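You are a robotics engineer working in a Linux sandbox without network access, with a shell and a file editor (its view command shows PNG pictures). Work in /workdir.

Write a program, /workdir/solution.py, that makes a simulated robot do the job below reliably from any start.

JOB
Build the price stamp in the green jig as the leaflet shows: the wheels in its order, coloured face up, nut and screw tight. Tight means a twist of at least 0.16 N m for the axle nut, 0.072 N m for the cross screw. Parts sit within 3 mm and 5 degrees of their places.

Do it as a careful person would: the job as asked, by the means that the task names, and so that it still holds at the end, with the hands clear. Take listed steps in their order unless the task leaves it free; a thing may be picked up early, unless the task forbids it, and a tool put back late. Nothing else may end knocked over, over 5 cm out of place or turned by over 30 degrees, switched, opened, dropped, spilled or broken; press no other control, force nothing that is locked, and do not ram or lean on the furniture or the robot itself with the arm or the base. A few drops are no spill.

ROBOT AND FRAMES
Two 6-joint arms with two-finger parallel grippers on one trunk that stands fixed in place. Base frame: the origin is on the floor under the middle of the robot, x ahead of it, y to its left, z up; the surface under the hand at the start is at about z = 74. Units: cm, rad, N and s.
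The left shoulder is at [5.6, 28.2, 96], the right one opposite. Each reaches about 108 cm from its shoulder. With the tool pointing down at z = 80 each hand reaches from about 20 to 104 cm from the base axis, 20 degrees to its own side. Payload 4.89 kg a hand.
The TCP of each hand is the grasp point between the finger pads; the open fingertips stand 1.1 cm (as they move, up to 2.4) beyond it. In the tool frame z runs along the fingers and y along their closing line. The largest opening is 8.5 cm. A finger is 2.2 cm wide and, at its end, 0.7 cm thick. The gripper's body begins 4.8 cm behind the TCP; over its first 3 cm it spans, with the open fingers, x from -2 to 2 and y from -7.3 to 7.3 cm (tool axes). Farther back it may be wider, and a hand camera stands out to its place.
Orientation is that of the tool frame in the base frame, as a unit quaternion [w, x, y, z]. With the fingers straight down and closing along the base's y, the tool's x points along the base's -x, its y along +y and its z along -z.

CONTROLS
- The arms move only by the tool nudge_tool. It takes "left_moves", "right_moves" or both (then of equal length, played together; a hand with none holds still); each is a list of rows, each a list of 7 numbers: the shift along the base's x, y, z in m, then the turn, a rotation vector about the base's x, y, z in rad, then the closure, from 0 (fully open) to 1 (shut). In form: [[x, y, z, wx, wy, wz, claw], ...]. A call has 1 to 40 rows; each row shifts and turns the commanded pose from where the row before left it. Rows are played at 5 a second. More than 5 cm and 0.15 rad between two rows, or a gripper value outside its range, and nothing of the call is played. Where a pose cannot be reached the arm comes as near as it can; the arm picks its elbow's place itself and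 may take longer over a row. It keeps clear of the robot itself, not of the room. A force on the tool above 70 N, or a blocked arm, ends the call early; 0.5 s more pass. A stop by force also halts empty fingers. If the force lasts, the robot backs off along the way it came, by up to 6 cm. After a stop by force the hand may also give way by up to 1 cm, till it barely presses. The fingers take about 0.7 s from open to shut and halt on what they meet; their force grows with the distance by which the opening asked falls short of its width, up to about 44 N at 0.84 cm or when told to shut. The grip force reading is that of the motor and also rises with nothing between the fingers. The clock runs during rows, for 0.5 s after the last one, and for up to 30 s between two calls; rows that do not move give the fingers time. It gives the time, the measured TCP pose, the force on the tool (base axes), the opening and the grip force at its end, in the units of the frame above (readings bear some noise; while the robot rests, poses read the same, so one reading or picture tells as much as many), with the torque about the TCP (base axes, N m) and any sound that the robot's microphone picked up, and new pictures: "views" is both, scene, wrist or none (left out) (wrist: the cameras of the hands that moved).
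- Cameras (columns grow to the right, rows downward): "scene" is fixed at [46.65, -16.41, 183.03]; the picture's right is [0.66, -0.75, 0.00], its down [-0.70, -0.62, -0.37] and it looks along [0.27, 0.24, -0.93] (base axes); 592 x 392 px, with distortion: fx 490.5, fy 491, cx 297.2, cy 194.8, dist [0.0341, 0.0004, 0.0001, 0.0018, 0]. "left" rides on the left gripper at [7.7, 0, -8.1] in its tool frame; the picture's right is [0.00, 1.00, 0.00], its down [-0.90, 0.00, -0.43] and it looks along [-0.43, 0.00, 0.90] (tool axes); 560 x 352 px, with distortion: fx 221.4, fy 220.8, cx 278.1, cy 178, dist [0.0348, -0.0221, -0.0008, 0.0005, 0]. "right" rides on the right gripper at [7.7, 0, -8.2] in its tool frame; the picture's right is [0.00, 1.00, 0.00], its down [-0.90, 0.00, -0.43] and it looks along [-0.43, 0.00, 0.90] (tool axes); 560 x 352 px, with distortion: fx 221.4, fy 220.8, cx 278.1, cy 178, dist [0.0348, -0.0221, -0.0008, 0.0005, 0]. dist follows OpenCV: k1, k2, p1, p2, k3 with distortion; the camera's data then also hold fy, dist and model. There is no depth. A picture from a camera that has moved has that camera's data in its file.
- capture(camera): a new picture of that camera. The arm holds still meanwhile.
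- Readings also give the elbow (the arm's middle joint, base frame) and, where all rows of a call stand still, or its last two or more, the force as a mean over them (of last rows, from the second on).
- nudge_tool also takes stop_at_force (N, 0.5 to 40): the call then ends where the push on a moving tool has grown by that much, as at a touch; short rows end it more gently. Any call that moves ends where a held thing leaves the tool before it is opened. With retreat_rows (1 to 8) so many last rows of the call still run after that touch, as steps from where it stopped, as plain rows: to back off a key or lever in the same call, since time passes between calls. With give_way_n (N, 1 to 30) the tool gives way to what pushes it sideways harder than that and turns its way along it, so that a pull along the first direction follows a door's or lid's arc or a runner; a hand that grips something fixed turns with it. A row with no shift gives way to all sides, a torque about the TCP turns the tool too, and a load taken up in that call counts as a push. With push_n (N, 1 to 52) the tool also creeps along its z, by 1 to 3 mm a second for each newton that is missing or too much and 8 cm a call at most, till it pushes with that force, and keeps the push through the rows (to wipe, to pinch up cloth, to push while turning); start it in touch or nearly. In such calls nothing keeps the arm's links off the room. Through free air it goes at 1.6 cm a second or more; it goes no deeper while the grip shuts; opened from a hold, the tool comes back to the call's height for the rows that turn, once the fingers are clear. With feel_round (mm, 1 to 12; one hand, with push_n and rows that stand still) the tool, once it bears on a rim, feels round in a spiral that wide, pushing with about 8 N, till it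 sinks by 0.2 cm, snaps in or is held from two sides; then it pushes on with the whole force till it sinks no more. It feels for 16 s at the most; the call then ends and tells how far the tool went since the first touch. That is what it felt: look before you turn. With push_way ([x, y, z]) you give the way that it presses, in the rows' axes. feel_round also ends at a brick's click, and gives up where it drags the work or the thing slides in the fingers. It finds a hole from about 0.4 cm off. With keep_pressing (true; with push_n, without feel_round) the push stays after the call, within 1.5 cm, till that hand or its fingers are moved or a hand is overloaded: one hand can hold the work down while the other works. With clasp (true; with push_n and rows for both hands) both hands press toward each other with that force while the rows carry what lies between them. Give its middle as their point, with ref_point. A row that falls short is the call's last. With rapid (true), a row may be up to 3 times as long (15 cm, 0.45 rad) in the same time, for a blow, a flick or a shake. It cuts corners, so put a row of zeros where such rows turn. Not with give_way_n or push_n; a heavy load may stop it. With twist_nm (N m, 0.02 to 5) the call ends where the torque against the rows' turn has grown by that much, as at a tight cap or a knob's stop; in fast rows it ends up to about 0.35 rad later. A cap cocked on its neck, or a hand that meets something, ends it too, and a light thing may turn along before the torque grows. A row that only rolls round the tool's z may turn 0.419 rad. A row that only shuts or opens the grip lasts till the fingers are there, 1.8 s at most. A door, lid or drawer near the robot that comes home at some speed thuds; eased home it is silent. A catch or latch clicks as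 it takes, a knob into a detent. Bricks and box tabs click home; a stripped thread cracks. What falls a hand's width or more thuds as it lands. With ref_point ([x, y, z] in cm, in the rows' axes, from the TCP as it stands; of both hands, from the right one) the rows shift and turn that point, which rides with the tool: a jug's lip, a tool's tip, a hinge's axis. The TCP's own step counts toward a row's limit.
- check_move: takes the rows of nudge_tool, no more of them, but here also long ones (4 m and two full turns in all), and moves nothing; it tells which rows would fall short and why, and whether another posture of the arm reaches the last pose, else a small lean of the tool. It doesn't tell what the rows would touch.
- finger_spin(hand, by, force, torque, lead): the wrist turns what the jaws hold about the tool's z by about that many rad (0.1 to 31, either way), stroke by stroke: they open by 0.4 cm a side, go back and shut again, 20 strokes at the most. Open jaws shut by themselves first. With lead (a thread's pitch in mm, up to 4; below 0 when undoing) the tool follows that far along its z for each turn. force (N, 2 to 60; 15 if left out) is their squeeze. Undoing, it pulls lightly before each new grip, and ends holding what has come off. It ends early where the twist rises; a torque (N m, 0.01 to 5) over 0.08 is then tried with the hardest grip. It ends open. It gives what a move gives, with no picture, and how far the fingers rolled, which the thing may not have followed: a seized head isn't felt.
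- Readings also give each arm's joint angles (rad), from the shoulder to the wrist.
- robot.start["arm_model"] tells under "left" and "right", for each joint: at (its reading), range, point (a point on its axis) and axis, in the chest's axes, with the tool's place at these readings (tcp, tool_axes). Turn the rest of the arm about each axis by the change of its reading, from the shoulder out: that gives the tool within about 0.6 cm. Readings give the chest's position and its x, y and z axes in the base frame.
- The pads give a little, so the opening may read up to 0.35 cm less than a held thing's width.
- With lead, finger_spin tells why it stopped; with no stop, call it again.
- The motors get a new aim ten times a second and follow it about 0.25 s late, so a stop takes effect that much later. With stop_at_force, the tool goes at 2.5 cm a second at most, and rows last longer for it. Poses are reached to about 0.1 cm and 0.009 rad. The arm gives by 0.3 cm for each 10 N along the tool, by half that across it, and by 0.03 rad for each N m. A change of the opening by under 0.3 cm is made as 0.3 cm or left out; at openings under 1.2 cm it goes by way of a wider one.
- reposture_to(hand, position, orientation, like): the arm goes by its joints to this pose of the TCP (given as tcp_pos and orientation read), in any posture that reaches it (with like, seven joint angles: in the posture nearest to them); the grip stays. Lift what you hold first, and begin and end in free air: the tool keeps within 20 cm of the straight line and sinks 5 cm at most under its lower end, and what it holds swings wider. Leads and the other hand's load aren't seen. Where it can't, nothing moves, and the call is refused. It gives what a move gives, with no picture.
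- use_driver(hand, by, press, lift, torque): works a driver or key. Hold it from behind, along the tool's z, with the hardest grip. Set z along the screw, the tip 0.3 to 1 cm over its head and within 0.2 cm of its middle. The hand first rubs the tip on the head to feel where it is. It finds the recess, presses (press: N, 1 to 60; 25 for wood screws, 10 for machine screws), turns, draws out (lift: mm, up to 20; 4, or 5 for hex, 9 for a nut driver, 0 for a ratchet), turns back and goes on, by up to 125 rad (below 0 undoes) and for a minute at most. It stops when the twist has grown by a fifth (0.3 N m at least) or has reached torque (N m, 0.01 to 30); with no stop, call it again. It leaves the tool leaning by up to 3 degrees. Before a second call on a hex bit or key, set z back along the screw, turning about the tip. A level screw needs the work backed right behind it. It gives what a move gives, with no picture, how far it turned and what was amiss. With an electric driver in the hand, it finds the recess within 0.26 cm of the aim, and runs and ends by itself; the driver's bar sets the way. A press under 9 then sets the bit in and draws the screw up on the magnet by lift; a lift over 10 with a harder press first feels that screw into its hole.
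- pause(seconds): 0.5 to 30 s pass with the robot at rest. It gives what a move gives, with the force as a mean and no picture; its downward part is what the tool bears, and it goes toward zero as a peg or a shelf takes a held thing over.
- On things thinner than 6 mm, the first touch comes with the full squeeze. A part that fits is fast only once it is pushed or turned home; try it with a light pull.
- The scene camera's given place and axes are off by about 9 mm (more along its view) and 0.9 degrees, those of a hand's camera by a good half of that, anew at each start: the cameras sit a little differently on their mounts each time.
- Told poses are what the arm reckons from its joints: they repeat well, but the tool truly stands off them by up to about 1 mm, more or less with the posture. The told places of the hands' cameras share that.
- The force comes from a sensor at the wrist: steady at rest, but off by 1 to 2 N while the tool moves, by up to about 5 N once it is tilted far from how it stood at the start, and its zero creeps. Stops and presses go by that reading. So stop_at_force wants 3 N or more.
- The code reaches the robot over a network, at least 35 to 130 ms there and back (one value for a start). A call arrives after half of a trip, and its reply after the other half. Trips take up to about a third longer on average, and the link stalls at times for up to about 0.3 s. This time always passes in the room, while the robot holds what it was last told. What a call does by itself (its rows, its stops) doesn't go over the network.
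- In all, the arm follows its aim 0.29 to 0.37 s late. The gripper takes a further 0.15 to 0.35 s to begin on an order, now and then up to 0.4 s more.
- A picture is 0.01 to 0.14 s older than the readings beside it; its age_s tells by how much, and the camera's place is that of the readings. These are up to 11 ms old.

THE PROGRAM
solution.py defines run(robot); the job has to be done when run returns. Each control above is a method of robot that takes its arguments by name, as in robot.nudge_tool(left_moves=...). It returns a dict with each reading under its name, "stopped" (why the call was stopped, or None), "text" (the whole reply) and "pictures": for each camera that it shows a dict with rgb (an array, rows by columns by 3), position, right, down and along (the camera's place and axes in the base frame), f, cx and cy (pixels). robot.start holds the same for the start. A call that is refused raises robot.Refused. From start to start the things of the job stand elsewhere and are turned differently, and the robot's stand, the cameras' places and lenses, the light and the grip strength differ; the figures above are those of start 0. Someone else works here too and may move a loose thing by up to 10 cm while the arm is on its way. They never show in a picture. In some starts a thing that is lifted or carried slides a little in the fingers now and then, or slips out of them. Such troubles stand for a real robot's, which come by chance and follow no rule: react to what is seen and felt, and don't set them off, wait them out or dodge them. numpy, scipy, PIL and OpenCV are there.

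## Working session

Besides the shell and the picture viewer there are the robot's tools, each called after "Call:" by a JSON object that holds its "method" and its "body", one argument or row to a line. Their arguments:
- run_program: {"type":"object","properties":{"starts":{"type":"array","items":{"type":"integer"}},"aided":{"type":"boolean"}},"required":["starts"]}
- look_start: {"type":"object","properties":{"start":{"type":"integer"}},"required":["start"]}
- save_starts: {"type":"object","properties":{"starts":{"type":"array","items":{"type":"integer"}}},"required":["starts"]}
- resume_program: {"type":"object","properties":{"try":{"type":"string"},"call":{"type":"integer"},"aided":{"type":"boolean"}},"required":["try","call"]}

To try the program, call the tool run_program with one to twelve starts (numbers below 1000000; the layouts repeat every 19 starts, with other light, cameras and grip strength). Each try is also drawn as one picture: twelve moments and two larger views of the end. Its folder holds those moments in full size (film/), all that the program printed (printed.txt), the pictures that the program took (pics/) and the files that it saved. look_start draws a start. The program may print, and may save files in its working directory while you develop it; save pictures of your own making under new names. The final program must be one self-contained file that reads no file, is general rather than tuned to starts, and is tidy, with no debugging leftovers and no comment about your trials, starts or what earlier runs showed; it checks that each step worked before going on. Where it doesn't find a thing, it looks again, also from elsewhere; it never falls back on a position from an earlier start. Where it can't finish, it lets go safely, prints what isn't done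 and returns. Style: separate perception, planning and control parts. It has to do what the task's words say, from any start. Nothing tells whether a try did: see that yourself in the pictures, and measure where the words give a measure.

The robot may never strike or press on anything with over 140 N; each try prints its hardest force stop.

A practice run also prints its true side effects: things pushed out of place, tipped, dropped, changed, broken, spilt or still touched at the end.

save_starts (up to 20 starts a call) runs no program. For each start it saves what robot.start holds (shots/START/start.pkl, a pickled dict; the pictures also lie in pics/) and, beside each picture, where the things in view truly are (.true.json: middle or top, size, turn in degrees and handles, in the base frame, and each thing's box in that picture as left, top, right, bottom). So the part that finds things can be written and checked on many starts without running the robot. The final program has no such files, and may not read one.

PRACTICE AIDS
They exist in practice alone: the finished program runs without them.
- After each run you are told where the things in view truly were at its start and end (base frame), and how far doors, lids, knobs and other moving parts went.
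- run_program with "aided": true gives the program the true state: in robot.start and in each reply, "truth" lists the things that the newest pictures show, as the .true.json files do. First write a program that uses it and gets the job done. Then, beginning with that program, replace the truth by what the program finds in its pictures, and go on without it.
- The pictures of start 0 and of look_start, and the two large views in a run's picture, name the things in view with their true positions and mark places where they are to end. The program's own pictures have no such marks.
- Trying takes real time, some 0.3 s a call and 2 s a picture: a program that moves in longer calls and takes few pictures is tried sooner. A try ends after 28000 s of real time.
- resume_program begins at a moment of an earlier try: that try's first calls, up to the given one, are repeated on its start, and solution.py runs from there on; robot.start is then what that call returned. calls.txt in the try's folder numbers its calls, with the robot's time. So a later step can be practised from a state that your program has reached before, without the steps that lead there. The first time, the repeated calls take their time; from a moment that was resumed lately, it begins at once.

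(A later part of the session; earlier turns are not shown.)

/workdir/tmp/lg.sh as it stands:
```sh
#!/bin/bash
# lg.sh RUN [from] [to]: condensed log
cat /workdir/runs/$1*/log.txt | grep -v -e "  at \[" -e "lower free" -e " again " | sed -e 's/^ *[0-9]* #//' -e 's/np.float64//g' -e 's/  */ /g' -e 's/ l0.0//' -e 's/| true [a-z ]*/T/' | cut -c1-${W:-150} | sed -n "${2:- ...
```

```bash
cd /workdir; cat dev/p9_control.py
```

```text
# ======================================================================================
# Control: looking round
# ======================================================================================

# Where each hand surveys from: offsets from the jig's middle, heading and tilt (degrees)
SURVEY = {"left": [(-25, 0, 0, 0), (-2, 3, 0, 0), (-2, 28, 0, 0), (8, 35, 15, 20), (-25, 28, 0, 0), (-20, 30, 75, 20)],
          "right": [(-25, -5, 0, 0), (-2, -8, 0, 0), (-2, -28, 0, 0), (8, -38, 0, 20), (-2, -46, 0, 0), (-25, -35, 0, 0)]}
# How the jig is viewed for calibration: heading, tilt, distance, and aim to the side
CALIBRATION = [(0, 0, 32, 0), (0, 0, 23, -10), (0, 0, 23, 10), (0, 25, 26, 0),
               (60, 0, 23, 0), (100, 0, 30, 0), (-60, 0, 23, 0), (-100, 0, 30, 0)]


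class Scout:
    """Takes the cameras round and finds things with them."""

    def __init__(self, pilot):
        self.pilot, self.room, self.arms = pilot, pilot.room, pilot.arms
        self.survey_views, self.taken = [], []

    def get_bearings(self):
        """Finds the jig, the leaflet and the walls, and calibrates both cameras on the jig."""
        views, jig, leaflet = [], None, None
        for x, y, z in ((48, 24, 104), (44, 14, 110), (54, 30, 108)):
            for arm in self.arms:
                for tool in (pose((x, y * arm.side, z), DOWN),
                             pose((x + 4, y * arm.side, z), tool_axes(rad(-15 * arm.side), rad(28)))):
                    views.append(self.pilot.view_from(arm, tool))
            jig = find_jig(views) if jig is None else jig
            leaflet = None if jig is None else find_leaflet(views[1::2], jig)
            if leaflet is not None:
                break
        else:
            raise Setback("the jig and its leaflet were not found")
        self.room.jig, self.room.easels = Body(JIG_SHAPE, jig), [Body(EASEL_SHAPE, leaflet)]
        for arm in reversed(self.arms):
            views += self.calibrate(arm)
        self.room.easels = [Body(EASEL_SHAPE, refit_leaflet(views, leaflet))]
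        walls = (find_wall(views, self.room.jig.frame, outward, np.arange(near, far, 0.3), self.room.easels)
                 for outward, near, far in ((-EX, 35, 85), (EY, 20, 60)))
        self.room.walls = [(normal, offset - 1) for normal, offset in filter(None, walls)]

    def calibrate(self, arm):
        views = []
        for further in (0, 4):
            middle = apply(self.room.jig.frame, (5, 0, 1))
            tools = (viewpoint(self.room, arm, middle + EY * aside, rad(heading), distance + further, rad(tilt), CRUISE + 1)
                     for heading, tilt, distance, aside in CALIBRATION)
            views += [self.pilot.view_from(arm, tool) for tool in tools if tool is not None]
            jig = calibrate(views, self.room.jig.frame) if len(views) > 3 else None
            if jig and jig.support > 0.5:
                self.room.jig = jig
                return views
        raise Setback(f"the {arm.hand} camera could not be calibrated on the jig")

    def read_leaflet(self):
        leaflet, arm, views = self.room.easels[0].frame, self.arms[0], []
        for x, heading, distance in ((3, 0, 32), (12, -15, 28), (-6, 10, 30), (3, 0, 40)):
            tool = viewpoint(self.room, arm, apply(leaflet @ SHEET, (x, 25, 1)), rad(heading), distance, rad(48), CRUISE)
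            if tool is not None:
                views.append(self.pilot.view_from(arm, tool))
                order = read_wheel_order(views, refit_leaflet(views, leaflet))
                if order:
                    return order
        raise Setback("the order of the wheels could not be read from the leaflet")

    def survey(self, height=98.0, shift=(0.0, 0.0)):
        middle = apply(self.room.jig.frame, (5, 0, 0))[:2] + shift
        self.survey_views, self.taken = [], []
        for arm in sorted(self.arms, key=lambda arm: arm not in self.pilot.busy):
            for x, y, heading, tilt in SURVEY[arm.hand]:
                tools = (pose((*(middle + (x - back, y - arm.side * back)), height), tool_axes(rad(heading), rad(tilt)))
                         for back in (0, 4, 8, 12))
                tool = next((tool for tool in tools if self.room.admits(Rig(arm, FULL_OPENING), tool)), None)
                if tool is not None:
                    self.survey_views.append(self.pilot.view_from(arm, tool))

    def close_views(self, target, distance, blockers, heading=None, tilt=0.0):
        for arm in self.pilot.nearest_first(target):
            first = arm.linkage.bearing(pose(target, DOWN)) - rad(35) if heading is None else heading
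            tools = close_viewpoints(self.room, arm, target, distance, first, blockers, tilt)
            if tools:
                return [self.pilot.view_from(arm, tool) for tool in tools]
        return []

    def inspect(self, kind, lead, follow=True):
        """Looks closely at a lead, and round it if the part has been moved; gives (part, views) or None."""
        blockers = self.room.blockers(self.room.strays.get(kind))
        views = self.close_views(lead.middle, kind.distance, all_but_jig(blockers))
        if not views:
            return None
        part = kind.grounded(views, kind.examine(views, kind.seed(lead.frame), blockers).frame, blockers)
        if part.support > kind.least_support:
            return part, views
        nearby = candidates(kind, views[-1:], blockers, self.room.holds, 4) if follow else []
        if nearby and nearby[0].support > kind.least_support - 0.1:
            return self.inspect(kind, nearby[0], False)
        return None

    def searches(self, kind, near):
        """Sets of views to search, with what stood in them and is gone: near a point, then ever new surveys."""
        if near is not None:
            yield self.close_views(np.array([*near[:2], TABLE + 1.0]), 28, []), []
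        if kind is not CROSS_SCREW:
            yield self.survey_views, self.taken
        for height, shift in ((93, (0, 0)), (99, (-7, 6)), (91, (5, -6))):
            self.survey(height, shift)
            yield self.survey_views, []

    def find(self, kind, lead=None, near=None):
        """A loose part of that kind, and the close views that show it."""
        found = lead and self.inspect(kind, lead)
        searches = self.searches(kind, near)
        while not found:
            views, gone = next(searches, (None, None))
            if views is None:
                raise Setback(f"no {kind.name} was found")
            blockers = self.room.blockers(self.room.strays.get(kind)) + gone
            leads = [body for body in candidates(kind, views, blockers, self.room.holds)[:4] if body.support > 0.33]
            found = next(filter(None, (self.inspect(kind, body) for body in leads)), None)
        if kind in self.room.strays:
            self.room.strays[kind] = found[0]
        return found

    def check(self, part, rise=0.0, heading=55):
        """Where a part of the stamp truly sits; it is sought up to that far above its pose."""
        views = self.close_views(part.middle, 21, [], yaw_of(self.room.jig.frame) + rad(heading))
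        return refit_placed(views, part, rise, self.room.blockers(part)), views


# ======================================================================================
# Control: building the stamp
# ======================================================================================

ATTEMPTS = 14
PECKS = [np.array([radius * math.cos(angle), radius * math.sin(angle), 0])
         for radius, start in ((1, 0), (1.73, 30), (2, 0)) for angle in np.radians(start + np.array([0, 180, 60, 240, 120, 300]))]


class Builder:
    def __init__(self, robot):
        self.left, self.right = self.arms = [Arm(robot, hand) for hand in ("left", "right")]
        self.room = Room()
        self.pilot = Pilot(self.arms, self.room)
        self.scout = Scout(self.pilot)
        self.plate = None
        self.steps = None
        self.unchecked = None  # (arm, part, whether it was felt to go home) for a part that was set in last
        self.first_places = {}
        self.screw_tight = False

    def prepare(self):
        self.scout.get_bearings()
        self.steps = assembly_steps(self.scout.read_leaflet())
        self.plate = self.room.jig.frame @ pose((0, 0, JIG_TOP + 0.02))
        self.scout.survey()
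        self.clear_the_jig(*self.steps[:2])

    def assemble(self):
        while self.steps:
            self.persist(self.steps[0], self.use_screwdriver if self.steps[0].kind is SCREWDRIVER else self.mount)
            self.steps.pop(0)
        self.square_handle()

    def left_to_do(self):
        if self.steps is None:
            return "the whole stamp"
        return ", ".join([*(step.kind.name for step in self.steps), "squaring the handle"])

    def clear_the_jig(self, plate_step, block_step):
        """Notes where the two tall parts stand, and takes the block away if it lies on the jig."""
        for kind in (AXLE_PLATE, HANDLE_BLOCK):
            self.room.strays[kind], _ = self.scout.find(kind)
        if plate_step.kind.shape.depth(apply(inverse(self.plate), self.room.strays[HANDLE_BLOCK].points) * (1, 1, 0.05)).max() > -1.5:
            self.persist(block_step, None)

    def persist(self, step, mount):
        """Gets a part and mounts it, or lays it aside; after a setback it is sought anew."""
        lead, near, touched = self.room.strays.get(step.kind), None, np.zeros((0, 3))
        for _ in range(ATTEMPTS):
            if not self.unchecked:
                part, views = self.scout.find(step.kind, lead, near)
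                clutter = clutter_points(views, self.scout.survey_views, part.middle, [*self.room.easels, part])
                lead, near = part, None
            try:
                if self.unchecked:
                    part, clutter = self.misfit(step), touched[:0]
                    if not part:
                        return
                grasp = plan_grasp(self.room, self.pilot.nearest_first(part.middle), step, self.plate, part,
                                   np.vstack([clutter, touched]))
                if not self.pick(step.kind, part, grasp):
                    touched = np.vstack([touched, self.back_off(grasp)])
                elif mount and grasp.direct:
                    mount(step, grasp.arm)
                    if not self.unchecked:
                        return
                else:
                    lead = self.lay_down(step.kind, grasp.arm)
                    if not mount:
                        return
            except Setback as setback:
                print(f"{step.kind.name}: {setback}; trying again")
                lead, near = self.recover(step, lead)
        raise Setback(f"the {step.kind.name} could not be fitted")

    def recover(self, step, lead):
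        """Empties the hands; tells where to look for the part: (a lead, a point)."""
        if self.left.load and self.left.load.shape is DRIVER_SHAPE:
            with contextlib.suppress(Setback):
                self.hand_back(step)
        near = None
        for arm in self.arms:
            if arm.load:
                with contextlib.suppress(Setback):
                    lead = self.lay_down(step.kind, arm)
            if arm.load:
                raise Impasse(f"the {step.kind.name} could not be laid down")
            if arm.lost_at is not None:
                arm.release()
                lead, near, arm.lost_at = None, arm.lost_at, None
        return lead, near

    def pick(self, kind, part, grasp):
        """Takes the part up; False if the fingers met something on their way down."""
        arm, pinch, level = grasp.arm, grasp.pinch, grasp.tool[2, 3]
        above = shifted(grasp.tool, EZ * (part.points[:, 2].max() - apply(part.frame, pinch.point)[2] + 2.2))
        self.pilot.travel(arm, Rig(arm, pinch.opening).raised(above))
        arm.grip(pinch.opening)
        self.pilot.travel(arm, above)
        arm.settle(above)
        if not kind.still_at(arm.look(), part, self.room.blockers(part)):
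            raise Setback("it is no longer where it was seen")
        self.first_places.setdefault(kind, part.frame)
        touched = arm.lower(level - pinch.sink, [level])
        if touched and arm.tool[2, 3] > level + 0.25:
            return False
        arm.take(pinch, part.shape, part.frame)
        self.scout.taken.append(part)
        self.room.strays.pop(kind, None)
        arm.lift(2.0, 0.5)
        return True

    @staticmethod
    def back_off(grasp):
        """Lifts the hand off what it met; gives points there for the next plan to avoid."""
        arm, half = grasp.arm, grasp.arm.opening / 2
        tips = apply(arm.tool, [(0, side * (half + 0.35), fingertip(arm.opening)) for side in (-1, 1)])
        arm.lift(2.0)
        return tips

    def set_down(self, arm, goal):
        self.pilot.travel(arm, shifted(goal, EZ * 3))
        arm.lower(goal[2, 3] - 1.2, [goal[2, 3]])

    def lay_down(self, kind, arm):
        """Lays the load on a free spot in front of the jig, within reach of both hands."""
        middle = apply(self.room.jig.frame, (3, -20, 0))
        clutter = clutter_points([], self.scout.survey_views, middle, self.room.easels + self.scout.taken, 24, 0.6)
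        for _ in range(3):
            goal = plan_laying(self.room, arm.rig, kind, clutter)
            self.set_down(arm, goal)
            part = Body(kind.shape, arm.tool @ arm.load.frame)
            if arm.tool[2, 3] < goal[2, 3] + 0.8:
                break
            clutter = np.vstack([clutter, part.points])
            arm.lift(2.0)
        else:
            arm.lower(goal[2, 3] - 1.2, [goal[2, 3]])
        arm.release()
        self.unchecked = None
        arm.lift(2.0)
        if kind in (AXLE_PLATE, HANDLE_BLOCK):
            self.room.strays[kind] = part
        return part

    def hand_over(self, step):
        """The right hand offers what it holds across, and the left takes it end on."""
        upright = step.kind.upright
        self.pilot.travel(self.right, plan_offering(self.room))
        self.right.load = refit_held(self.right.look(), self.right.load)
        part = Body(upright.shape, self.right.tool @ self.right.load.frame @ upright.frame)
        self.take_over(self.left, self.right, plan_taking(part.frame, step.end_on), step.end_on, part)

    def hand_back(self, step):
        """The reverse of the hand-over."""
        pinch, upright = step.pinches[0], step.kind.upright
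        offered = plan_offering(self.room) @ inverse(pinch.tool(math.pi, 0)) @ upright.frame
        self.pilot.travel(self.left, plan_taking(offered, step.end_on))
        self.left.load = refit_held(self.left.look(), self.left.load)
        part = Body(step.kind.shape, self.left.tool @ self.left.load.frame @ inverse(upright.frame))
        self.take_over(self.right, self.left, part.frame @ pinch.tool(math.pi, 0), pinch, part)

    def take_over(self, taker, giver, goal, pinch, part):
        def short_of(tool, distance):
            return tool @ pose((0, 0, -distance))

        taker.grip(pinch.opening)
        self.pilot.busy.add(taker)
        try:
            taker.move(short_of(goal, 14), short_of(goal, 6))
            taker.move(short_of(goal, 0.9), stride=0.5, stop_at_force=6)
            taker.settle(short_of(goal, 0.9))
            taker.feel(goal, stride=0.1, stop_at_force=4)
            taker.take(pinch, part.shape, part.frame)
            giver.release()
            giver.feel(short_of(giver.tool, 4), stride=0.5)
            giver.move(short_of(giver.tool, 8))
        finally:
            taker.move(short_of(goal, 10), stride=2.0)

    def aim(self, step, arm):
        """From one picture of the load and the stamp: the tool's pose with the load in its seat."""
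        view, taken = arm.look(), arm.load
        arm.load = refit_held(view, taken)
        slide = offset_between(taken.frame, arm.load.frame)
        if arm.load.support < 0.3 or norm(slide[:3]) > 0.35 or norm(slide[3:5]) > rad(4):
            raise Setback("it has shifted in the fingers")

        def refit(body):
            blockers = [*self.room.blockers(body), Body(arm.load.shape, view.tool @ arm.load.frame)]
            return fit([view], body.shape, body.frame, (0.3, 0.3, 0.01, 0, 0, 0.01), blockers=blockers)

        stamp = {body.shape: body for body in self.room.stamp}
        if step.kind is AXLE_PLATE:
            plate = refit(self.room.jig).frame @ pose((0, 0, JIG_TOP + 0.02))
        elif step.end_on:
            plate = refit(stamp[COVER_SHAPE]).frame @ pose((0, 0, -COVER_SEAT))
        else:
            plate = refit(stamp[AXLE_SHAPE]).frame
        if step.kind is COVER_PLATE:
            plate = level_pose(plate[:3, 3], yaw_of(self.room.jig.frame))
        return step.goal(plate, arm.load.frame)

    def mount(self, step, arm):
        """Brings the load into its seat and lets go; a threaded part is then run down."""
        if step.end_on:
            self.hand_over(step)
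            arm = self.left
        part, felt_home = self.insert(step, arm)
        arm.release()
        if step.thread:
            self.screw_down(arm, part, step.thread)
        else:
            self.unchecked = arm, part, felt_home
            arm.feel(arm.rig.raised(arm.tool, self.plate[2, 3] + AXLE + 1), stride=0.7)

    def misfit(self, step):
        """Looks at the part that was set in. If it sits right it counts as fitted; else it is given as it sits."""
        arm, part, felt_home = self.unchecked
        with self.room.including(part):
            looks = (self.scout.check(part, step.ledges[0], turn)[0] for turn in (55, 90))
            seen = next((body for body in looks if body.support > (0.4 if felt_home else 0.66)), None)
        if seen and not step.accepts(offset_between(part.frame, seen.frame)):
            self.unchecked = arm, part, False
            return seen
        self.unchecked = None
        if seen:
            part.frame = level_pose((*seen.frame[:2, 3], part.frame[2, 3]), yaw_of(seen.frame))
        elif not felt_home:
            arm.lost_at = part.middle
            raise Setback("it is not in its seat")
        self.room.stamp.append(part)
        if step.kind is AXLE_PLATE:
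            self.plate = part.frame
        return None

    def insert(self, step, arm):
        """Takes the load as far in as it goes. Gives the part as it is to sit, and whether it was felt to."""
        for _ in range(2):
            self.pilot.travel(arm, step.hover(self.plate, step.goal(self.plate, arm.load.frame)))
            goal, load = self.aim(step, arm), arm.load
            try:
                height = self.nest(arm, goal) if step.kind is AXLE_PLATE else self.feel_in(step, arm, goal)
            except Slip:
                arm.lost_at, height = None, math.inf
            held, seat = arm.tool @ load.frame, apply(self.plate, step.seat)
            if not arm.load or height < step.let_go_under:
                place = (*held[:2, 3], seat[2]) if step.thread else seat
                return Body(load.shape, level_pose(place, yaw_of(held))), height < 0.2
            arm.lift(2.0)
        raise Setback("it would not go in")

    @staticmethod
    def nest(arm, goal):
        """Sets the axle plate in its pocket. Gives the height at which it ends."""
        start, *way = plan_nesting(goal, arm.load.frame)
        arm.settle(start)
        arm.feel(*way, stride=0.1, turn=0.02, stop_at_force=20)
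        return ((arm.tool - goal) @ arm.load.frame)[2, 3]

    def feel_in(self, step, arm, goal):
        """Lowers the load; where it catches it is tried round about. Gives the height at which it ends."""
        overhang = max(0.0, fingertip(arm.opening) - arm.load.points[:, 2].max())
        level, wary = step.ledges[0] + 0.5, [goal[2, 3] + ledge for ledge in (*step.ledges, overhang)]
        bottom = max(goal[2, 3] - 0.3, self.plate[2, 3] + AXLE - PALM + 0.25)
        spot, pecks = shifted(goal, EZ * level), iter(())
        while True:
            arm.settle(spot)
            touched = arm.lower(bottom, wary)
            height = (arm.tool - goal)[2, 3]
            if height < overhang + 0.2 or not touched:
                return height - overhang
            if height < level - 0.2:
                entered = height < step.ledges[0] - 0.2
                level, middle = height, pose(arm.tool[:3, 3], goal[:3, :3])
                pecks = iter(PECKS[:6] if entered and step.on_axle else PECKS)
                pitch = 0.07 if entered else 0.12
            offset = next(pecks, None)
            if offset is None:
                return height
            arm.play([[0, 0, 0.25, 0, 0, 0]])
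            spot = shifted(middle, offset * pitch + EZ * 0.25)

    def screw_down(self, arm, part, thread):
        """Runs the part that was just set on its thread down with the fingers. The nut ends tight by that."""
        is_nut = part.shape is NUT_SHAPE
        arm.settle(level_pose(part.frame[:3, 3], split_axes(arm.tool[:3, :3])[0]) @ thread.pinch.tool(0, 0))
        spins, stops = 0, 0
        while spins < (8 if is_nut else 3) and stops < (2 if is_nut else 1):
            stops += arm.spin(thread.lead, thread.twist)
            if arm.opening < thread.pinch.width - 0.3:
                break
            spins += 1
        arm.release()
        arm.lift(3.0)
        if not spins:
            arm.lost_at = part.middle
            raise Setback("it is not on its thread")
        part.frame = shifted(part.frame, -EZ * thread.travel)
        self.room.stamp.append(part)
        if is_nut:
            seen, _ = self.scout.check(part, thread.travel)
            if not stops or seen.support > 0.4 and seen.frame[2, 3] > part.frame[2, 3] + 0.3:
                raise Impasse("the nut does not go home and tight")

    def use_screwdriver(self, step, arm):
        """Tightens the screw, and puts the screwdriver back where it lay."""
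        if not self.screw_tight:
            self.hand_over(step)
            for _ in range(4):
                self.pilot.travel(self.left, step.hover(self.plate, step.goal(self.plate, self.left.load.frame)))
                self.left.settle(self.aim(step, self.left))
                self.screw_tight = self.left.drive(SCREW_TWIST)
                self.left.lift(2.0)
                if self.screw_tight:
                    break
            else:
                raise Setback("the screw did not come tight")
            self.hand_back(step)
        self.set_down(arm, self.first_places[step.kind] @ inverse(refit_held(arm.look(), arm.load).frame))
        arm.release()
        arm.lift(3.0)

    def square_handle(self):
        """Tightening drags the block round on its pins; a pinch at the knob evens it out with the cover."""
        stamp = {body.shape: body for body in self.room.stamp}
        for tries_left in reversed(range(4)):
            block, views = self.scout.check(stamp[BLOCK_SHAPE])
            cover = refit_placed(views, stamp[COVER_SHAPE], 0.0, self.room.blockers(stamp[COVER_SHAPE]))
            if min(block.support, cover.support) < 0.45:
                raise Setback("the stamp is not seen to stand in its place")
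            skews = np.array([wrap(yaw_of(body.frame) - yaw_of(self.room.jig.frame)) for body in (block, cover)])
            skew = np.average(skews, weights=(4, 3))
            if abs(skew) < rad(0.9) or not tries_left:
                break
            turn = -skew - math.copysign(rad(1.0), skew)
            self.pinch_knob(level_pose((*block.frame[:2, 3], stamp[BLOCK_SHAPE].frame[2, 3]), yaw_of(block.frame) + turn))
        if abs(skews).max() > rad(4.5):
            raise Setback("the handle block stays askew")

    def pinch_knob(self, block):
        """Shuts the fingers where the knob of a block at that pose would be."""
        arm, goal = self.left, block @ BY_KNOB.tool(math.pi, 0)
        self.pilot.travel(arm, Rig(arm, BY_KNOB.opening).raised(goal))
        arm.grip(BY_KNOB.opening)
        self.pilot.travel(arm, shifted(goal, EZ * 3))
        arm.settle(shifted(goal, EZ * 3))
        if not arm.lower(goal[2, 3], [goal[2, 3]]):
            arm.grip(0)
            arm.release()
        arm.lift(3.0)

    def stand_back(self):
        """Sets down whatever is still held, and takes both hands out of the way."""
        for arm in self.arms:
            with contextlib.suppress(Setback):
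                if arm.load:
                    arm.lower(arm.tool[2, 3] + TABLE - apply(arm.tool, arm.load.points)[:, 2].min() - 0.5, [])
                    arm.release()
                self.pilot.park(arm)


def run(robot):
    builder = Builder(robot)
    try:
        builder.prepare()
        builder.assemble()
        print("The stamp is built.")
    except (Setback, Impasse, robot.Refused) as trouble:
        print(f"Stopped: {trouble}. Not done: {builder.left_to_do()}.")
    builder.stand_back()
```

```bash
cd /workdir; cat dev/p6_kinematics.py dev/p8_arm.py
```

```text
# ======================================================================================
# Planning: kinematics
# ======================================================================================

ROLL_LIMIT = rad(170)


def split_axes(axes):
    """A tool's heading, and the rotation vector that then swings it away from straight down."""
    normal = np.cross(-EZ, axes[:, 2])
    swing = unit(normal) * math.atan2(norm(normal), -axes[2, 2])
    return yaw_of(rot(-swing) @ axes @ DOWN), swing


class Linkage:
    """An arm's lengths, taken from the robot's model, and its elbow-up inverse kinematics."""

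    def __init__(self, model, chest):
        points = apply(chest, model["point"])
        axes = np.array(model["axis"]) @ chest[:3, :3].T
        across = axes[1]
        self.base = points[0]
        self.upper, self.fore = (norm(np.cross(points[b] - points[a], across)) for a, b in ((1, 3), (3, 4)))
        self.offset = (points[5] - self.base) @ across
        self.wrist = abs((points[6] - points[5]) @ axes[5])
        self.hand = abs((apply(chest, model["tcp"]) - points[5]) @ axes[6])

    def bearing(self, tool):
        """The direction in which the arm points when the tool is there."""
        x, y, _ = tool[:3, 3] - self.hand * tool[:3, 2] - self.base
        return math.atan2(y, x) - math.asin(np.clip(self.offset / math.hypot(x, y), -1, 1))

    def roll(self, tool):
        return wrap(split_axes(tool[:3, :3])[0] - self.bearing(tool))

    def wrist_joints(self, tool):
        """The arm's plane, the wrist's centre and middle axis, and the knuckle at the forearm's end."""
        ahead, across = rot(EZ * self.bearing(tool))[:, :2].T
        centre = tool[:3, 3] - self.hand * tool[:3, 2]
        pivot = unit(np.cross(tool[:3, 2], across))
        return ahead, across, centre, pivot, centre - self.wrist * pivot - self.offset * across

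    def spare(self, tool):
        """The reach that is left over; none where the wrist can't take the pose."""
        _, across, _, pivot, knuckle = self.wrist_joints(tool)
        span = norm(knuckle - self.base)
        if span < 18 or abs(tool[:3, 2] @ across) > 0.93 or -tool[:3, 0] @ pivot < math.cos(ROLL_LIMIT):
            return 0.0
        return self.upper + self.fore - span

    def posture(self, tool):
        """The links as spheres (centres, radii); None out of reach."""
        if self.spare(tool) < 0.6:
            return None
        ahead, across, centre, pivot, knuckle = self.wrist_joints(tool)
        span = norm(knuckle - self.base)
        lift = math.atan2(knuckle[2] - self.base[2], (knuckle - self.base) @ ahead) + math.acos(
            (span ** 2 + self.upper ** 2 - self.fore ** 2) / (2 * span * self.upper))
        elbow = self.base + self.upper * (ahead * math.cos(lift) + EZ * math.sin(lift))
        side = unit(self.offset * across)
        links = [(elbow, elbow + 18 * side, 6.5), (elbow, knuckle, 5.0), (knuckle - 2 * side, knuckle + 13 * side, 4.5),
                 (centre - (self.wrist + 2) * pivot, centre, 4.5),
                 (centre - 2 * tool[:3, 2], tool[:3, 3] - 12 * tool[:3, 2], 4.5)]
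        centres = np.vstack([np.linspace(start, end, 6) for start, end, _ in links])
        return centres, np.repeat([radius for _, _, radius in links], 6)

    def between(self, start, goal, stride=4.0, turn=0.12):
        """Poses on the straight way to the goal, with the wrist rolling within its range."""
        ends = [split_axes(frame[:3, :3]) for frame in (start, goal)]
        first, last = (self.bearing(frame) + self.roll(frame) for frame in (start, goal))
        angle = abs(last - first) + norm(ends[1][1] - ends[0][1])
        count = max(1, math.ceil(norm(goal[:3, 3] - start[:3, 3]) / stride), math.ceil(angle / turn))
        return [pose(start[:3, 3] + share * (goal[:3, 3] - start[:3, 3]),
                     rot(ends[0][1] + share * (ends[1][1] - ends[0][1])) @ tool_axes(first + share * (last - first)))
                for share in np.arange(1, count + 1) / count]


# ======================================================================================
# Control: one arm
# ======================================================================================

class Arm:
    def __init__(self, robot, hand):
        self.robot, self.hand, self.reply = robot, hand, robot.start
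        chest = pose(robot.start["chest position"], np.transpose(robot.start["chest axes"]))
        self.linkage = Linkage(robot.start["arm_model"][hand], chest)
        self.mount = Mount(self.tool, robot.start["pictures"][hand])
        self.side = 1 if hand == "left" else -1
        self.closure = 0.0
        self.load, self.pinch, self.load_width, self.lost_at = None, None, 0.0, None

    def reading(self, name):
        return np.array(self.reply[f"{self.hand}_{name}"], float)

    @property
    def tool(self):
        w, x, y, z = self.reading("orientation")
        return pose(self.reading("tcp_pos"), Rotation.from_quat([x, y, z, w]).as_matrix())

    @property
    def opening(self):
        return float(self.reading("opening"))

    @property
    def rig(self):
        return Rig(self, self.opening, self.load)

    def play(self, steps, **options):
        """Plays steps of [shift in cm, turn]; tells whether they were stopped."""
        rows = [[*(float(v) / 100 for v in step[:3]), *map(float, step[3:]), self.closure] for step in steps]
        for first in range(0, len(rows), 40):
            self.reply = self.robot.nudge_tool(**{f"{self.hand}_moves": rows[first:first + 40]}, **options)
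            if self.load and self.opening < 0.8 * self.load_width - 0.1:
                self.load, self.lost_at = None, self.tool[:3, 3]
                raise Slip("it slipped out of the fingers")
            if self.reply["stopped"]:
                return True
        return False

    def feel(self, *goals, stride=0.4, turn=0.12, **options):
        """Goes straight from goal to goal; tells whether it was stopped."""
        way = [self.tool]
        for goal in goals:
            if norm(offset_between(way[-1], goal)) > 1e-4:
                way += self.linkage.between(way[-1], goal, stride, turn)
        steps = [[*(b[:3, 3] - a[:3, 3]), *rotvec(b[:3, :3] @ a[:3, :3].T)] for a, b in itertools.pairwise(way)]
        return self.play(steps + [np.zeros(6)], **options)

    def move(self, *goals, stride=4.0, **options):
        """Goes through free air."""
        if self.feel(*goals, stride=stride, **options) or norm((self.tool - goals[-1])[:3, 3]) > 1.0:
            raise Setback(f"the {self.hand} arm was held up on its way")

    def settle(self, goal, tolerance=0.025):
        """Goes to a goal close by and works off the error that the joints' friction leaves."""
        for _ in range(4):
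            self.feel(goal, stride=1.0)
            if norm((self.tool - goal)[:2, 3]) < tolerance:
                break

    def lower(self, bottom, wary):
        """Goes straight down till it touches, slowly round the wary heights; tells whether it touched."""
        height, steps = self.tool[2, 3], []
        while height > bottom + 0.01:
            slow = any(-0.25 < height - level < 0.7 for level in wary)
            steps.append(min(0.1 if slow else 0.35, height - bottom))
            height -= steps[-1]
        return self.play([[0, 0, -step, 0, 0, 0] for step in [*steps, 0]], stop_at_force=4)

    def lift(self, height, stride=1.0):
        self.feel(shifted(self.tool, EZ * height), stride=stride)

    def grip(self, opening):
        self.load = None
        closure = float(np.clip(1 - opening / FULL_OPENING, 0, 1))
        if closure != self.closure:
            self.closure = closure
            self.play(np.zeros((3, 6)))

    def take(self, pinch, shape, frame):
        """Shuts the fingers on a part at that pose and checks its width."""
        self.grip(0)
        if not pinch.holds_at(self.opening):
            self.grip(max(pinch.opening, self.opening + 0.8))
            raise Setback("the fingers did not shut on the part as planned")
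        held = inverse(self.tool) @ frame
        self.load = Body(shape, shifted(held, -EY * apply(held, pinch.point)[1]))
        self.pinch, self.load_width = pinch, self.opening

    def release(self):
        self.grip(self.opening + 0.9)

    def spin(self, lead, twist):
        """Turns what lies between the fingers for a while; tells whether it came up to the twist."""
        self.load = None
        self.reply = self.robot.finger_spin(hand=self.hand, by=16.0, force=20, torque=twist, lead=lead)
        self.closure = 1 - self.opening / FULL_OPENING
        return "rose to the torque" in (self.reply["stopped"] or "")

    def drive(self, twist):
        """Works the screwdriver that it holds over a screw; tells whether it came up to the twist."""
        self.reply = self.robot.use_driver(hand=self.hand, by=40.0, press=10, lift=4, torque=twist)
        return "twist" in (self.reply["stopped"] or "")

    def look(self):
        picture = self.robot.capture(camera=self.hand)["pictures"][self.hand]
        return View(picture, self.mount, self.reading("tcp_pos"), self.opening)


class Pilot:
    """Moves one arm at a time through the room, with the other one parked."""

    def __init__(self, arms, room):
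        self.arms, self.room, self.busy = arms, room, set(arms)
        self.rests = {arm: pose((42, 33 * arm.side, 102), DOWN) for arm in arms}
        room.parked = {arm: Rig(arm, FULL_OPENING).spheres(self.rests[arm]) for arm in arms}

    def nearest_first(self, point):
        return sorted(self.arms, key=lambda arm: norm(arm.linkage.base - point) - 10 * (arm in self.busy))

    def park(self, arm):
        if arm in self.busy:
            arm.move(*self.room.route(arm.rig, arm.tool, self.rests[arm]))
            self.busy.remove(arm)

    def travel(self, arm, goal):
        for other in self.arms:
            if other is not arm:
                self.park(other)
        self.busy.add(arm)
        *across, last = self.room.route(arm.rig, arm.tool, goal)
        if across[-1][2, 3] < last[2, 3] + 1.5:
            arm.move(*across, last)
        else:
            arm.move(*across)
            arm.move(last, stride=0.5, stop_at_force=8)

    def view_from(self, arm, tool):
        if arm.opening < FULL_OPENING - 0.5:
            arm.move(arm.rig.raised(arm.tool), stride=2.0)
            arm.grip(FULL_OPENING)
        self.travel(arm, tool)
        return arm.look()
```

```bash
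cd /workdir; for s in 69 58; do echo == $s; W=190 tmp/lg.sh 038_start$s | tail -n +3 | grep -v -e "inspect" | head -70; done
```

```text
== 69
70 survey () [47, 49, 51, 53, 55, 57, 60, 62, 64, 66, 68, 70]
70 leads axle plate 12 [([80.0, -11.0], 0.92), ([80.0, -11.0], 0.51), ([69.0, -21.0], 0.51), ([69.0, -21.0], 0.45)] 17s
74 seen axle plate [ 77.51 -11.37 74. ] y9.8 s0.93 [72, 74] T[79.8, -11.0, 78.2] y10.0 l0
74 leads handle block 12 [([71.0, -3.0], 0.87), ([69.0, -26.0], 0.17), ([104.0, 29.0], 0.13), ([69.0, -34.0], 0.11)] 21s
78 seen handle block [69.58 -6.8 74.46] y74.6 l17.4 s0.83 [76, 78] T[70.6, -3.1, 76.5] y75.0 l18
82 seen handle block [69.56 -6.8 74.48] y74.7 l17.4 s0.85 [80, 82] T[70.6, -3.1, 76.5] y75.0 l18
82 grasp right [70.02 -5.08 80.18] h75 t17 w 2.6 direct leeway 1.10 2611 0.4s
93 shut right 2.6 gf 24.3
94 lay at [62.78 0.82 80.21] h-90 t18 1.0s
95 STOP nudge_tool stopped in row 5 (right hand): the held thing left the tool; the commanded pose is now the measured one
95 PRINT trial failed handle block it slipped out of the fingers
== 58
70 survey () [47, 49, 51, 53, 55, 57, 60, 62, 64, 66, 68, 70]
70 leads axle plate 12 [([75.0, -13.0], 0.87), ([69.0, -9.0], 0.57), ([75.0, -13.0], 0.36), ([83.0, 31.0], 0.36)] 17s
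74 seen axle plate [ 74.16 -10.95 74.5 ] y-76.1 s0.82 [72, 74] T[74.8, -13.3, 78.7] y-76.0 l0
74 leads handle block 12 [([54.0, 3.0], 0.77), ([54.0, 3.0], 0.14), ([83.0, 9.0], 0.12), ([71.0, -17.0], 0.12)] 21s
78 seen handle block [56.14 6.15 74.43] y-123.0 l17.6 s0.79 [76, 78] T[54.1, 2.8, 76.5] y-123.0 l18
82 seen axle plate [ 74.16 -10.94 74.5 ] y-76.0 s0.83 [80, 82] T[74.8, -13.3, 78.7] y-76.0 l0
82 grasp right [ 74.16 -10.94 82.72] h14 t0 w 0.8 direct leeway 3.70 650 0.8s
92 shut right 0.79 gf 33.7
93 lay at [51.76 13.48 82.3 ] h-30 t0 0.8s
96 lower touch [51.8 13.5 82.31] over last 0.01 op 0.79
103 seen axle plate [51.95 13.36 74. ] y-120.2 s0.92 [101, 103] T[50.8, 11.4, 78.2] y-120.0 l0
103 TURN axle plate side
103 PRINT trial failed axle plate the axle plate lies where no hand can take it
130 survey (93,) [105, 107, 109, 111, 113, 115, 120, 122, 124, 126, 128, 130]
155 survey (93, (0, 0)) [132, 134, 136, 138, 140, 142, 145, 147, 149, 151, 153, 155]
155 leads cross screw 12 [([59.0, -32.0], np.float32(0.7)), ([69.0, -24.0], np.float32(0.23)), ([82.0, 43.0], np.float32(0.19)), ([69.0, -12.0], np.float32(0.17))] 24s
162 seen cross screw [ 59.03 -32.08 74. ] y-108.0 s0.63 [159, 162] T[59.2, -32.3, 74.3] y126.0 l80
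162 grasp right [ 59.31 -31.24 76.41] h72 t0 w 0.4 direct leeway 3.21 93 0.1s
172 lower touch [ 59.37 -31.24 76.42] over last 0.01 op 1.55
173 shut right 0.4 gf 29.4
174 lay at [58.59 17. 76.46] h-30 t1 0.6s
177 lower touch [58.66 17.08 76.5 ] over last 0.04 op 0.4
185 seen cross screw [57.86 17.45 74. ] y150.0 s0.82 [182, 185] T[57.9, 17.5, 74.3] y26.0 l80
185 TURN cross screw head
185 grasp left [59.5 16.51 76.39] h-30 t50 w 0.4 STAGE leeway 0.78 533 0.0s
196 shut left 0.36 gf 29.5
197 lay at [55.98 20.51 76.75] h-30 t42 0.5s
200 lower touch [56. 20.53 76.8 ] over last 0.05 op 0.36
217 UPSET head cross screw [207, 210, 213, 217] [57.96 19.51 74.85] y-33.3 l100.5 s0.83 moved [ 0.11 -0.1 0.32 0.03 0.15 0.01] T[57.7, 19.7, 74.9] y116.0 l180
221 TURN cross screw up
221 grasp left [58.14 19.69 77.33] h-2 t30 w 0.4 STAGE leeway 2.70 291 0.0s
229 shut left 0.4 gf 29.7
230 lay at [56.25 20.38 76.69] h-30 t25 0.7s
233 lower touch [56.24 20.39 76.67] over last -0.02 op 0.4
247 seen cross screw [57.2 19.98 74. ] y-26.0 s0.79 [244, 247] T[57.3, 20.0, 74.3] y51.0 l80
```

```bash
cd /workdir; for s in 66 60; do echo == $s; W=190 tmp/lg.sh 038_start$s | tail -n +3 | grep -v -e "inspect" | head -70; done; cat tmp/v.py; cat tmp/dbg.py
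```

```text
== 66
70 survey () [47, 49, 51, 53, 55, 57, 60, 62, 64, 66, 68, 70]
70 leads axle plate 12 [([84.0, -8.0], 0.85), ([67.0, -21.0], 0.58), ([84.0, -8.0], 0.48), ([67.0, -21.0], 0.44)] 18s
74 seen axle plate [ 82.69 -10.19 74. ] y59.3 s0.89 [72, 74] T[83.9, -8.2, 78.2] y59.0 l0
74 leads handle block 12 [([82.0, 4.0], 0.82), ([67.0, -26.0], 0.34), ([73.0, 18.0], 0.18), ([73.0, 18.0], 0.16)] 26s
78 seen handle block [84.38 7.42 74.44] y-121.1 l17.6 s0.93 [76, 78] T[82.4, 4.0, 76.5] y-121.0 l18
78 leads red wheel 12 [([74.0, 20.0], 0.85), ([67.0, -31.0], 0.13), ([68.0, -30.0], 0.05), ([69.0, -35.0], 0.0)] 6s
83 seen red wheel [74.25 20.4 74.5 ] y-12.6 s0.93 [81, 83] T[74.3, 20.4, 74.9] y97.0 l0
83 grasp left [74.25 20.4 76.9 ] h32 t0 w 3.95 direct leeway 0.78 122 0.6s
94 shut left 4.05 gf 29.7
95 lay at [55.78 -4.51 76.37] h-45 t0 0.4s
98 lower touch [55.81 -4.58 76.36] over last -0.01 op 4.05
106 seen red wheel [55.73 -4.53 74. ] y-89.7 s0.87 [104, 106] T[55.8, -4.6, 74.4] y20.0 l0
106 TURN red wheel rim
106 grasp left [56.38 -3.62 76.29] h54 t50 w 4.0 STAGE leeway 1.95 546 0.1s
117 shut left 3.92 gf 30.1
118 lay at [53.74 -4.21 77.08] h-30 t40 0.6s
121 lower touch [53.65 -4.27 77.17] over last 0.09 op 3.92
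135 UPSET rim red wheel [127, 129, 131, 135] [55.95 -4.92 75.86] y-121.6 l89.5 s0.78 moved [ 0.24 0.03 0.01 -0. -0.01 -0.35] T[55.6, -4.7, 76.0] y-120.0 l90
139 TURN red wheel down
139 grasp left [57.48 -5.45 76.86] h143 t46 w 4.0 STAGE leeway 0.41 312 0.0s
146 lower touch [57.49 -5.47 77.05] over last 0.19 op 5.43
147 shut left 3.92 gf 29.4
148 lay at [54.98 -4.47 76.51] h-0 t47 0.9s
151 lower touch [54.92 -4.57 76.54] over last 0.03 op 3.92
166 UPSET down red wheel [158, 160, 163, 166] [53.77 -4.55 74.81] y178.9 l179.5 s0.94 moved [-0.08 0.02 0.13 0.01 -0.01 0.02] T[53.8, -4.6, 74.4] y35.0 l180
170 TURN red wheel rim
170 grasp left [54.6 -5.19 76.4 ] h-37 t47 w 4.0 STAGE leeway 1.61 108 0.0s
181 shut left 3.92 gf 28.9
182 lay at [53.98 -3.45 77.06] h-30 t43 0.5s
185 lower touch [54.03 -3.48 77.14] over last 0.08 op 3.92
197 UPSET rim red wheel [191, 193, 195, 197] [55.01 -4.74 75.88] y-120.0 l89.8 s0.92 moved [ 0.49 -0.38 -0.13 0.01 0. -0.32] T[55.4, -5.0, 76.0] y60.0 l90
201 TURN red wheel up
201 PRINT trial failed red wheel the red wheel lies where no hand can take it
201 leads blue wheel 12 [([52.0, 30.0], 0.9), ([63.0, -9.0], 0.82)] 5s
205 seen blue wheel [52.33 30.13 74. ] y11.0 s0.89 [203, 205] T[52.4, 30.1, 74.4] y-61.0 l0
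205 grasp left [52.33 30.13 76.4 ] h-4 t0 w 3.95 direct leeway 2.40 1 0.6s
213 shut left 4.13 gf 29.9
214 lay at [55.75 -4.49 76.44] h-75 t0 0.7s
216 PRINT trial failed blue wheel the left arm was held up on its way
216 lay at [55.75 -4.49 76.44] h-75 t0 0.4s
218 PRINT recover failed the blue wheel could not be laid down
219 lower touch [55.76 -4.51 80.37] op 4.13
== 60
70 survey () [47, 49, 51, 53, 55, 57, 60, 62, 64, 66, 68, 70]
70 leads axle plate 12 [([55.0, -10.0], 0.92), ([64.0, -17.0], 0.61), ([55.0, -10.0], 0.49), ([63.0, -26.0], 0.39)] 18s
74 seen axle plate [57.19 -9.57 74. ] y-164.0 s0.94 [72, 74] T[54.9, -10.2, 78.2] y-164.0 l0
74 leads handle block 12 [([74.0, -29.0], 0.89), ([63.0, -21.0], 0.41), ([84.0, 37.0], 0.13), ([84.0, 37.0], 0.13)] 21s
78 seen handle block [ 75.48 -25.29 74.97] y-118.9 l17.5 s0.87 [76, 78] T[73.6, -28.7, 77.0] y-119.0 l18
78 leads axle nut 12 [([66.0, -42.0], 0.96), ([52.0, 9.0], 0.51), ([60.0, 1.0], 0.46)] 5s
82 seen axle nut [ 65.92 -41.76 74. ] y24.7 s0.98 [80, 82] T[65.9, -41.8, 74.7] y-29.0 l0
82 grasp right [ 65.92 -41.76 76.66] h40 t0 w 2.78 direct leeway 0.99 476 0.6s
90 shut right 2.76 gf 21.9
91 lay at [44.76 4.57 76.65] h-45 t0 0.8s
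94 lower touch [44.71 4.45 76.65] over last -0.00 op 2.76
102 seen axle nut [44.69 4.44 74. ] y-57.0 s0.99 [100, 102] T[44.7, 4.4, 74.7] y-114.0 l0
102 TURN axle nut rim
102 PRINT trial failed axle nut the axle nut lies where no hand can take it
102 leads yellow wheel 12 [([52.0, 10.0], 0.95), ([60.0, 1.0], 0.92)] 5s
107 seen yellow wheel [52.36 9.51 74. ] y26.2 s0.99 [105, 107] T[52.4, 9.5, 74.4] y-82.0 l0
107 grasp left [52.36 9.51 76.4 ] h-34 t0 w 3.95 direct leeway 0.80 196 0.9s
118 shut left 4.08 gf 22.2
119 lay at [46.82 6.6 76.47] h-120 t0 0.5s
122 lower touch [46.89 6.71 77.7 ] over last 1.23 op 4.08
123 lay at [42.81 -1.39 76.47] h-120 t0 0.7s
126 lower touch [42.87 -1.4 76.47] over last -0.00 op 4.08
134 seen yellow wheel [42.72 -1.44 74. ] y-59.3 s0.95 [132, 134] T[42.8, -1.5, 74.4] y-167.0 l0
134 TURN yellow wheel rim
134 grasp left [41.97 -2.28 76.29] h-131 t50 w 4.0 STAGE leeway 2.31 209 0.1s
146 shut left 3.92 gf 21.4
147 lay at [47.83 8.53 77.08] h-30 t40 0.7s
150 lower touch [47.74 8.47 77.19] over last 0.11 op 3.92
164 UPSET rim yellow wheel [156, 158, 160, 164] [49.38 6.74 75.94] y59.6 l89.8 s0.85 moved [ 0.49 0.3 -0.02 0. 0.01 0.29] T[49.0, 7.0, 76.0] y-120.0 l90
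168 TURN yellow wheel down
168 PRINT trial failed yellow wheel the yellow wheel lies where no hand can take it
# v.py RUN n n n ... : grid of the saved views -> tmp/a.png
exec(open('/workdir/dev/util.py').read())
d=glob.glob('/workdir/runs/%s*'%sys.argv[1])[0]
ims=[np.ascontiguousarray(ld(d+'/w%04d.pkl'%int(n)).rgb[::-1,::-1]) for n in sys.argv[2:]]
grid(ims,min(len(ims),2 if len(ims)<5 else 3),'/workdir/tmp/a.png')


# ---- dev logging (not part of the final program)
import pickle, time, builtins, traceback
np.set_printoptions(precision=2,suppress=True,linewidth=200)
_log=open('log.txt','w'); _S={'t':0,'truth':{},'n':0,'views':[]}
def LOG(*a): builtins.print('%6.0f #%d'%(_S['t'],_S['n']),*a,file=_log,flush=True)
def print(*a): builtins.print(*a); LOG('PRINT',*a)
def show(F): return '%s y%.1f l%.1f'%(F[:3,3],np.degrees(yaw_of(F)),np.degrees(lean_of(F)))
def showt(T): h,s=split_axes(T[:3,:3]); return '%s h%.0f t%.0f'%(T[:3,3],np.degrees(h),np.degrees(norm(s)))
class Rec:
    def __init__(s,robot): s.r=robot; s.start=robot.start; s.Refused=robot.Refused
    def __getattr__(s,k):
        def f(**kw):
            r=getattr(s.r,k)(**kw); _S['n']+=1; _S['t']=r.get('t',_S['t'])
            st=r.get('stopped')
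            if st and 'changed by as much' not in st: LOG('   STOP',k,st[:150])
            for line in r.get('text','').split('\n'):
                if any(w in line.lower() for w in ('sound','heard','thud','click','crack','short')): LOG('   TEXT',line[:200])
            if k=='finger_spin':
                h=kw['hand']; LOG('   spin',r.get('fingers rolled'),r.get('strokes'),r[h+'_tcp_pos'],r[h+'_wrist_force'],r[h+'_torque'],'op',r[h+'_opening'])
            if k=='use_driver':
                h=kw['hand']; LOG('   driver',r[h+'_tcp_pos'],r[h+'_wrist_force'],r[h+'_torque'],'op',r[h+'_opening'],' / '.join(l for l in r['text'].split('\n') if not l.startswith(('left_','right_','chest','t:','left joints','right joints'))))
            _S.setdefault('tz',[]).append((r.get('left_torque') or [0]*3)[2])
            if r.get('truth'): _S['truth']=r['truth']
            return r
        return f
def wrapm(owner,name,after=None,before=None):
    old=getattr(owner,name) if not isinstance(owner,dict) else owner[name]
    static=not isinstance(owner,dict) and isinstance(owner.__dict__[name],staticmethod)
    def new(*a,**k):
        if before: before(*a,**k)
        t0=time.process_time()
        r=old(*a,**k)
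        _S['dt']=time.process_time()-t0
        if after: after(r,*a,**k)
        return r
    if isinstance(owner,dict): owner[name]=new
    else: setattr(owner,name,staticmethod(new) if static else new)
def near_truth(p):
    if not _S['truth']: return ''
    t=min(_S['truth'],key=lambda t:norm(np.array(t['centre'])-p)); return '| true %s %s y%s l%s'%(t['name'],t['centre'],t['yaw'],t['tilt'])
def _look(v,arm):
    v.hand=arm.hand; v.n=_S['n']
    pickle.dump(dict(rgb=np.clip(v.rgb,0,255).astype(np.uint8),tool=v.tool,opening=v.opening,focal=v.focal,centre=v.centre,dist=v.dist,true=v.mount.true,told=v.mount.told,load=arm.load and arm.load.frame,truth=_S['truth']),open('w%04d.pkl'%v.n,'wb'))
_G=globals()
wrapm(Arm,'look',_look)
wrapm(Arm,'take',None,lambda a,p,s,f:LOG('  at',showt(a.tool)))
wrapm(Arm,'grip',lambda r,a,o:o==0 and LOG('  shut',a.hand,a.opening,'gf',a.reading('gripper_force')))
wrapm(Arm,'lower',lambda r,a,b,w:LOG('    lower','touch' if r else 'free',a.tool[:3,3],'over last %.2f'%(a.tool[2,3]-w[-1]) if w else '','op',a.opening))
wrapm(Scout,'get_bearings',lambda r,s:LOG('jig',show(s.room.jig.frame),'%.2f'%s.room.jig.support,'easel',show(s.room.easels[0].frame),'walls',[round(o,1) for n,o in s.room.walls]))
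wrapm(Scout,'read_leaflet',lambda r,s:LOG('order',r))
wrapm(Scout,'survey',lambda r,s,*a:LOG('survey',a,[v.n for v in s.survey_views]))
wrapm(Kind,'grounded',lambda r,k,vs,*a:LOG(' seen',k.name,show(r.frame),'s%.2f'%r.support,[v.n for v in vs],near_truth(r.middle)))
wrapm(HandleBlock,'grounded',lambda r,k,vs,*a:LOG(' seen',k.name,show(r.frame),'s%.2f'%r.support,[v.n for v in vs],near_truth(r.middle)))
wrapm(_G,'fit',lambda r,vs,sh,f,sp,**k:sp[:3]==(.1,.1,.02) and LOG('  again',(r.frame-f)[:3,3],'s%.2f'%r.support) or sp[:3]==(.3,.3,.01) and LOG('  stamp',(r.frame-f)[:3,3],'s%.2f'%r.support))
wrapm(_G,'refit_placed',lambda r,vs,p,rise,b:p.shape is COVER_SHAPE and not rise and LOG('  cover',show(r.frame),'s%.2f'%r.support,near_truth(r.middle)))
wrapm(Scout,'check',lambda r,s,p,*a:LOG('  check',show(r[0].frame),'off',offset_between(p.frame,r[0].frame)[:3],'s%.2f'%r[0].support,[v.n for v in r[1]],near_truth(r[0].middle)))
wrapm(_G,'candidates',lambda r,k,vs,*a:LOG(' leads',k.name,len(vs),[(np.round(b.middle[:2]).tolist(),round(b.support,2)) for b in r[:4]],'%.0fs'%_S['dt']))
wrapm(_G,'plan_grasp',lambda g,room,arms,step,plate,part,cl:LOG(' grasp',g.arm.hand,showt(g.tool),'w',g.pinch.width,'direct' if g.direct else 'STAGE','leeway %.2f'%Rig(g.arm,g.pinch.opening).leeway(g.tool,np.vstack([room.points(part),cl])),len(cl),'%.1fs'%_S['dt']))
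wrapm(_G,'plan_laying',lambda r,*a:LOG(' lay at',showt(r),'%.1fs'%_S['dt']))
wrapm(_G,'refit_held',lambda r,v,l:LOG('  held',v.n,(r.frame-l.frame)[:3,3],np.degrees(rotvec(r.frame[:3,:3]@l.frame[:3,:3].T)),'s%.2f'%r.support))
wrapm(Builder,'aim',lambda r,b,step,arm:LOG('  goal',showt(r),'seat',show(r@arm.load.frame)))
wrapm(Builder,'nest',lambda r,a,g:LOG('  nest %.2f'%r,a.reading('wrist_force')))
_named={id(v):k for k,v in list(_G.items()) if isinstance(v,(Shape,Kind,Pinch,type)) and not k.startswith('_') and getattr(v,'__module__',None)==Shape.__module__}
_named.update({id(v):('W',k) for k,v in WHEELS.items()})
class _P(pickle.Pickler):
    def persistent_id(s,o): return 'ROBOT' if isinstance(o,Rec) else _named.get(id(o))
class _U(pickle.Unpickler):
    def persistent_load(s,k): return s.robot if k=='ROBOT' else WHEELS[k[1]] if isinstance(k,tuple) else _G[k]
def _step(b,step,m):
    LOG('STEP',step.kind.name,'' if m else 'aside')
    if m:
        vs=b.scout.survey_views; keep=[(v.rgb,v.cache) for v in vs]; replies=[a.reply for a in b.arms]
        for v in vs: v.rgb=np.clip(v.rgb,0,255).astype(np.uint8); v.cache={}
        for a in b.arms: a.reply={k:x for k,x in a.reply.items() if k.startswith(a.hand)}
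        with open('ck%04d.pkl'%_S['n'],'wb') as f: _P(f).dump(b)
        for v,(rgb,c) in zip(vs,keep): v.rgb=rgb; v.cache=c
        for a,r in zip(b.arms,replies): a.reply=r
def restore(robot,path):
    with open(path,'rb') as f: u=_U(f); u.robot=robot; b=u.load()
    for v in b.scout.survey_views: v.rgb=v.rgb.astype(np.float32)
    fresh=assembly_steps(['red','blue','blue','yellow','yellow']); b.steps=fresh[-len(b.steps)-(b.steps[-1].kind is not SCREWDRIVER):]; b.__dict__.setdefault('first_places',{}); b.__dict__.setdefault('unchecked',None); b.__dict__.setdefault('screw_tight',False)
    _S['n']=int(path[-8:-4]); return b
wrapm(Builder,'persist',None,_step)
_run=run
def run(robot):
    try:
        if 'RESUME' in _G:
            b=restore(Rec(robot),RESUME)
            try: b.assemble(); print('built')
            except (Setback,Impasse) as e: print('Stopped',e)
            b.stand_back()
        else: _run(Rec(robot))
    except Exception: LOG(traceback.format_exc()); raise
```

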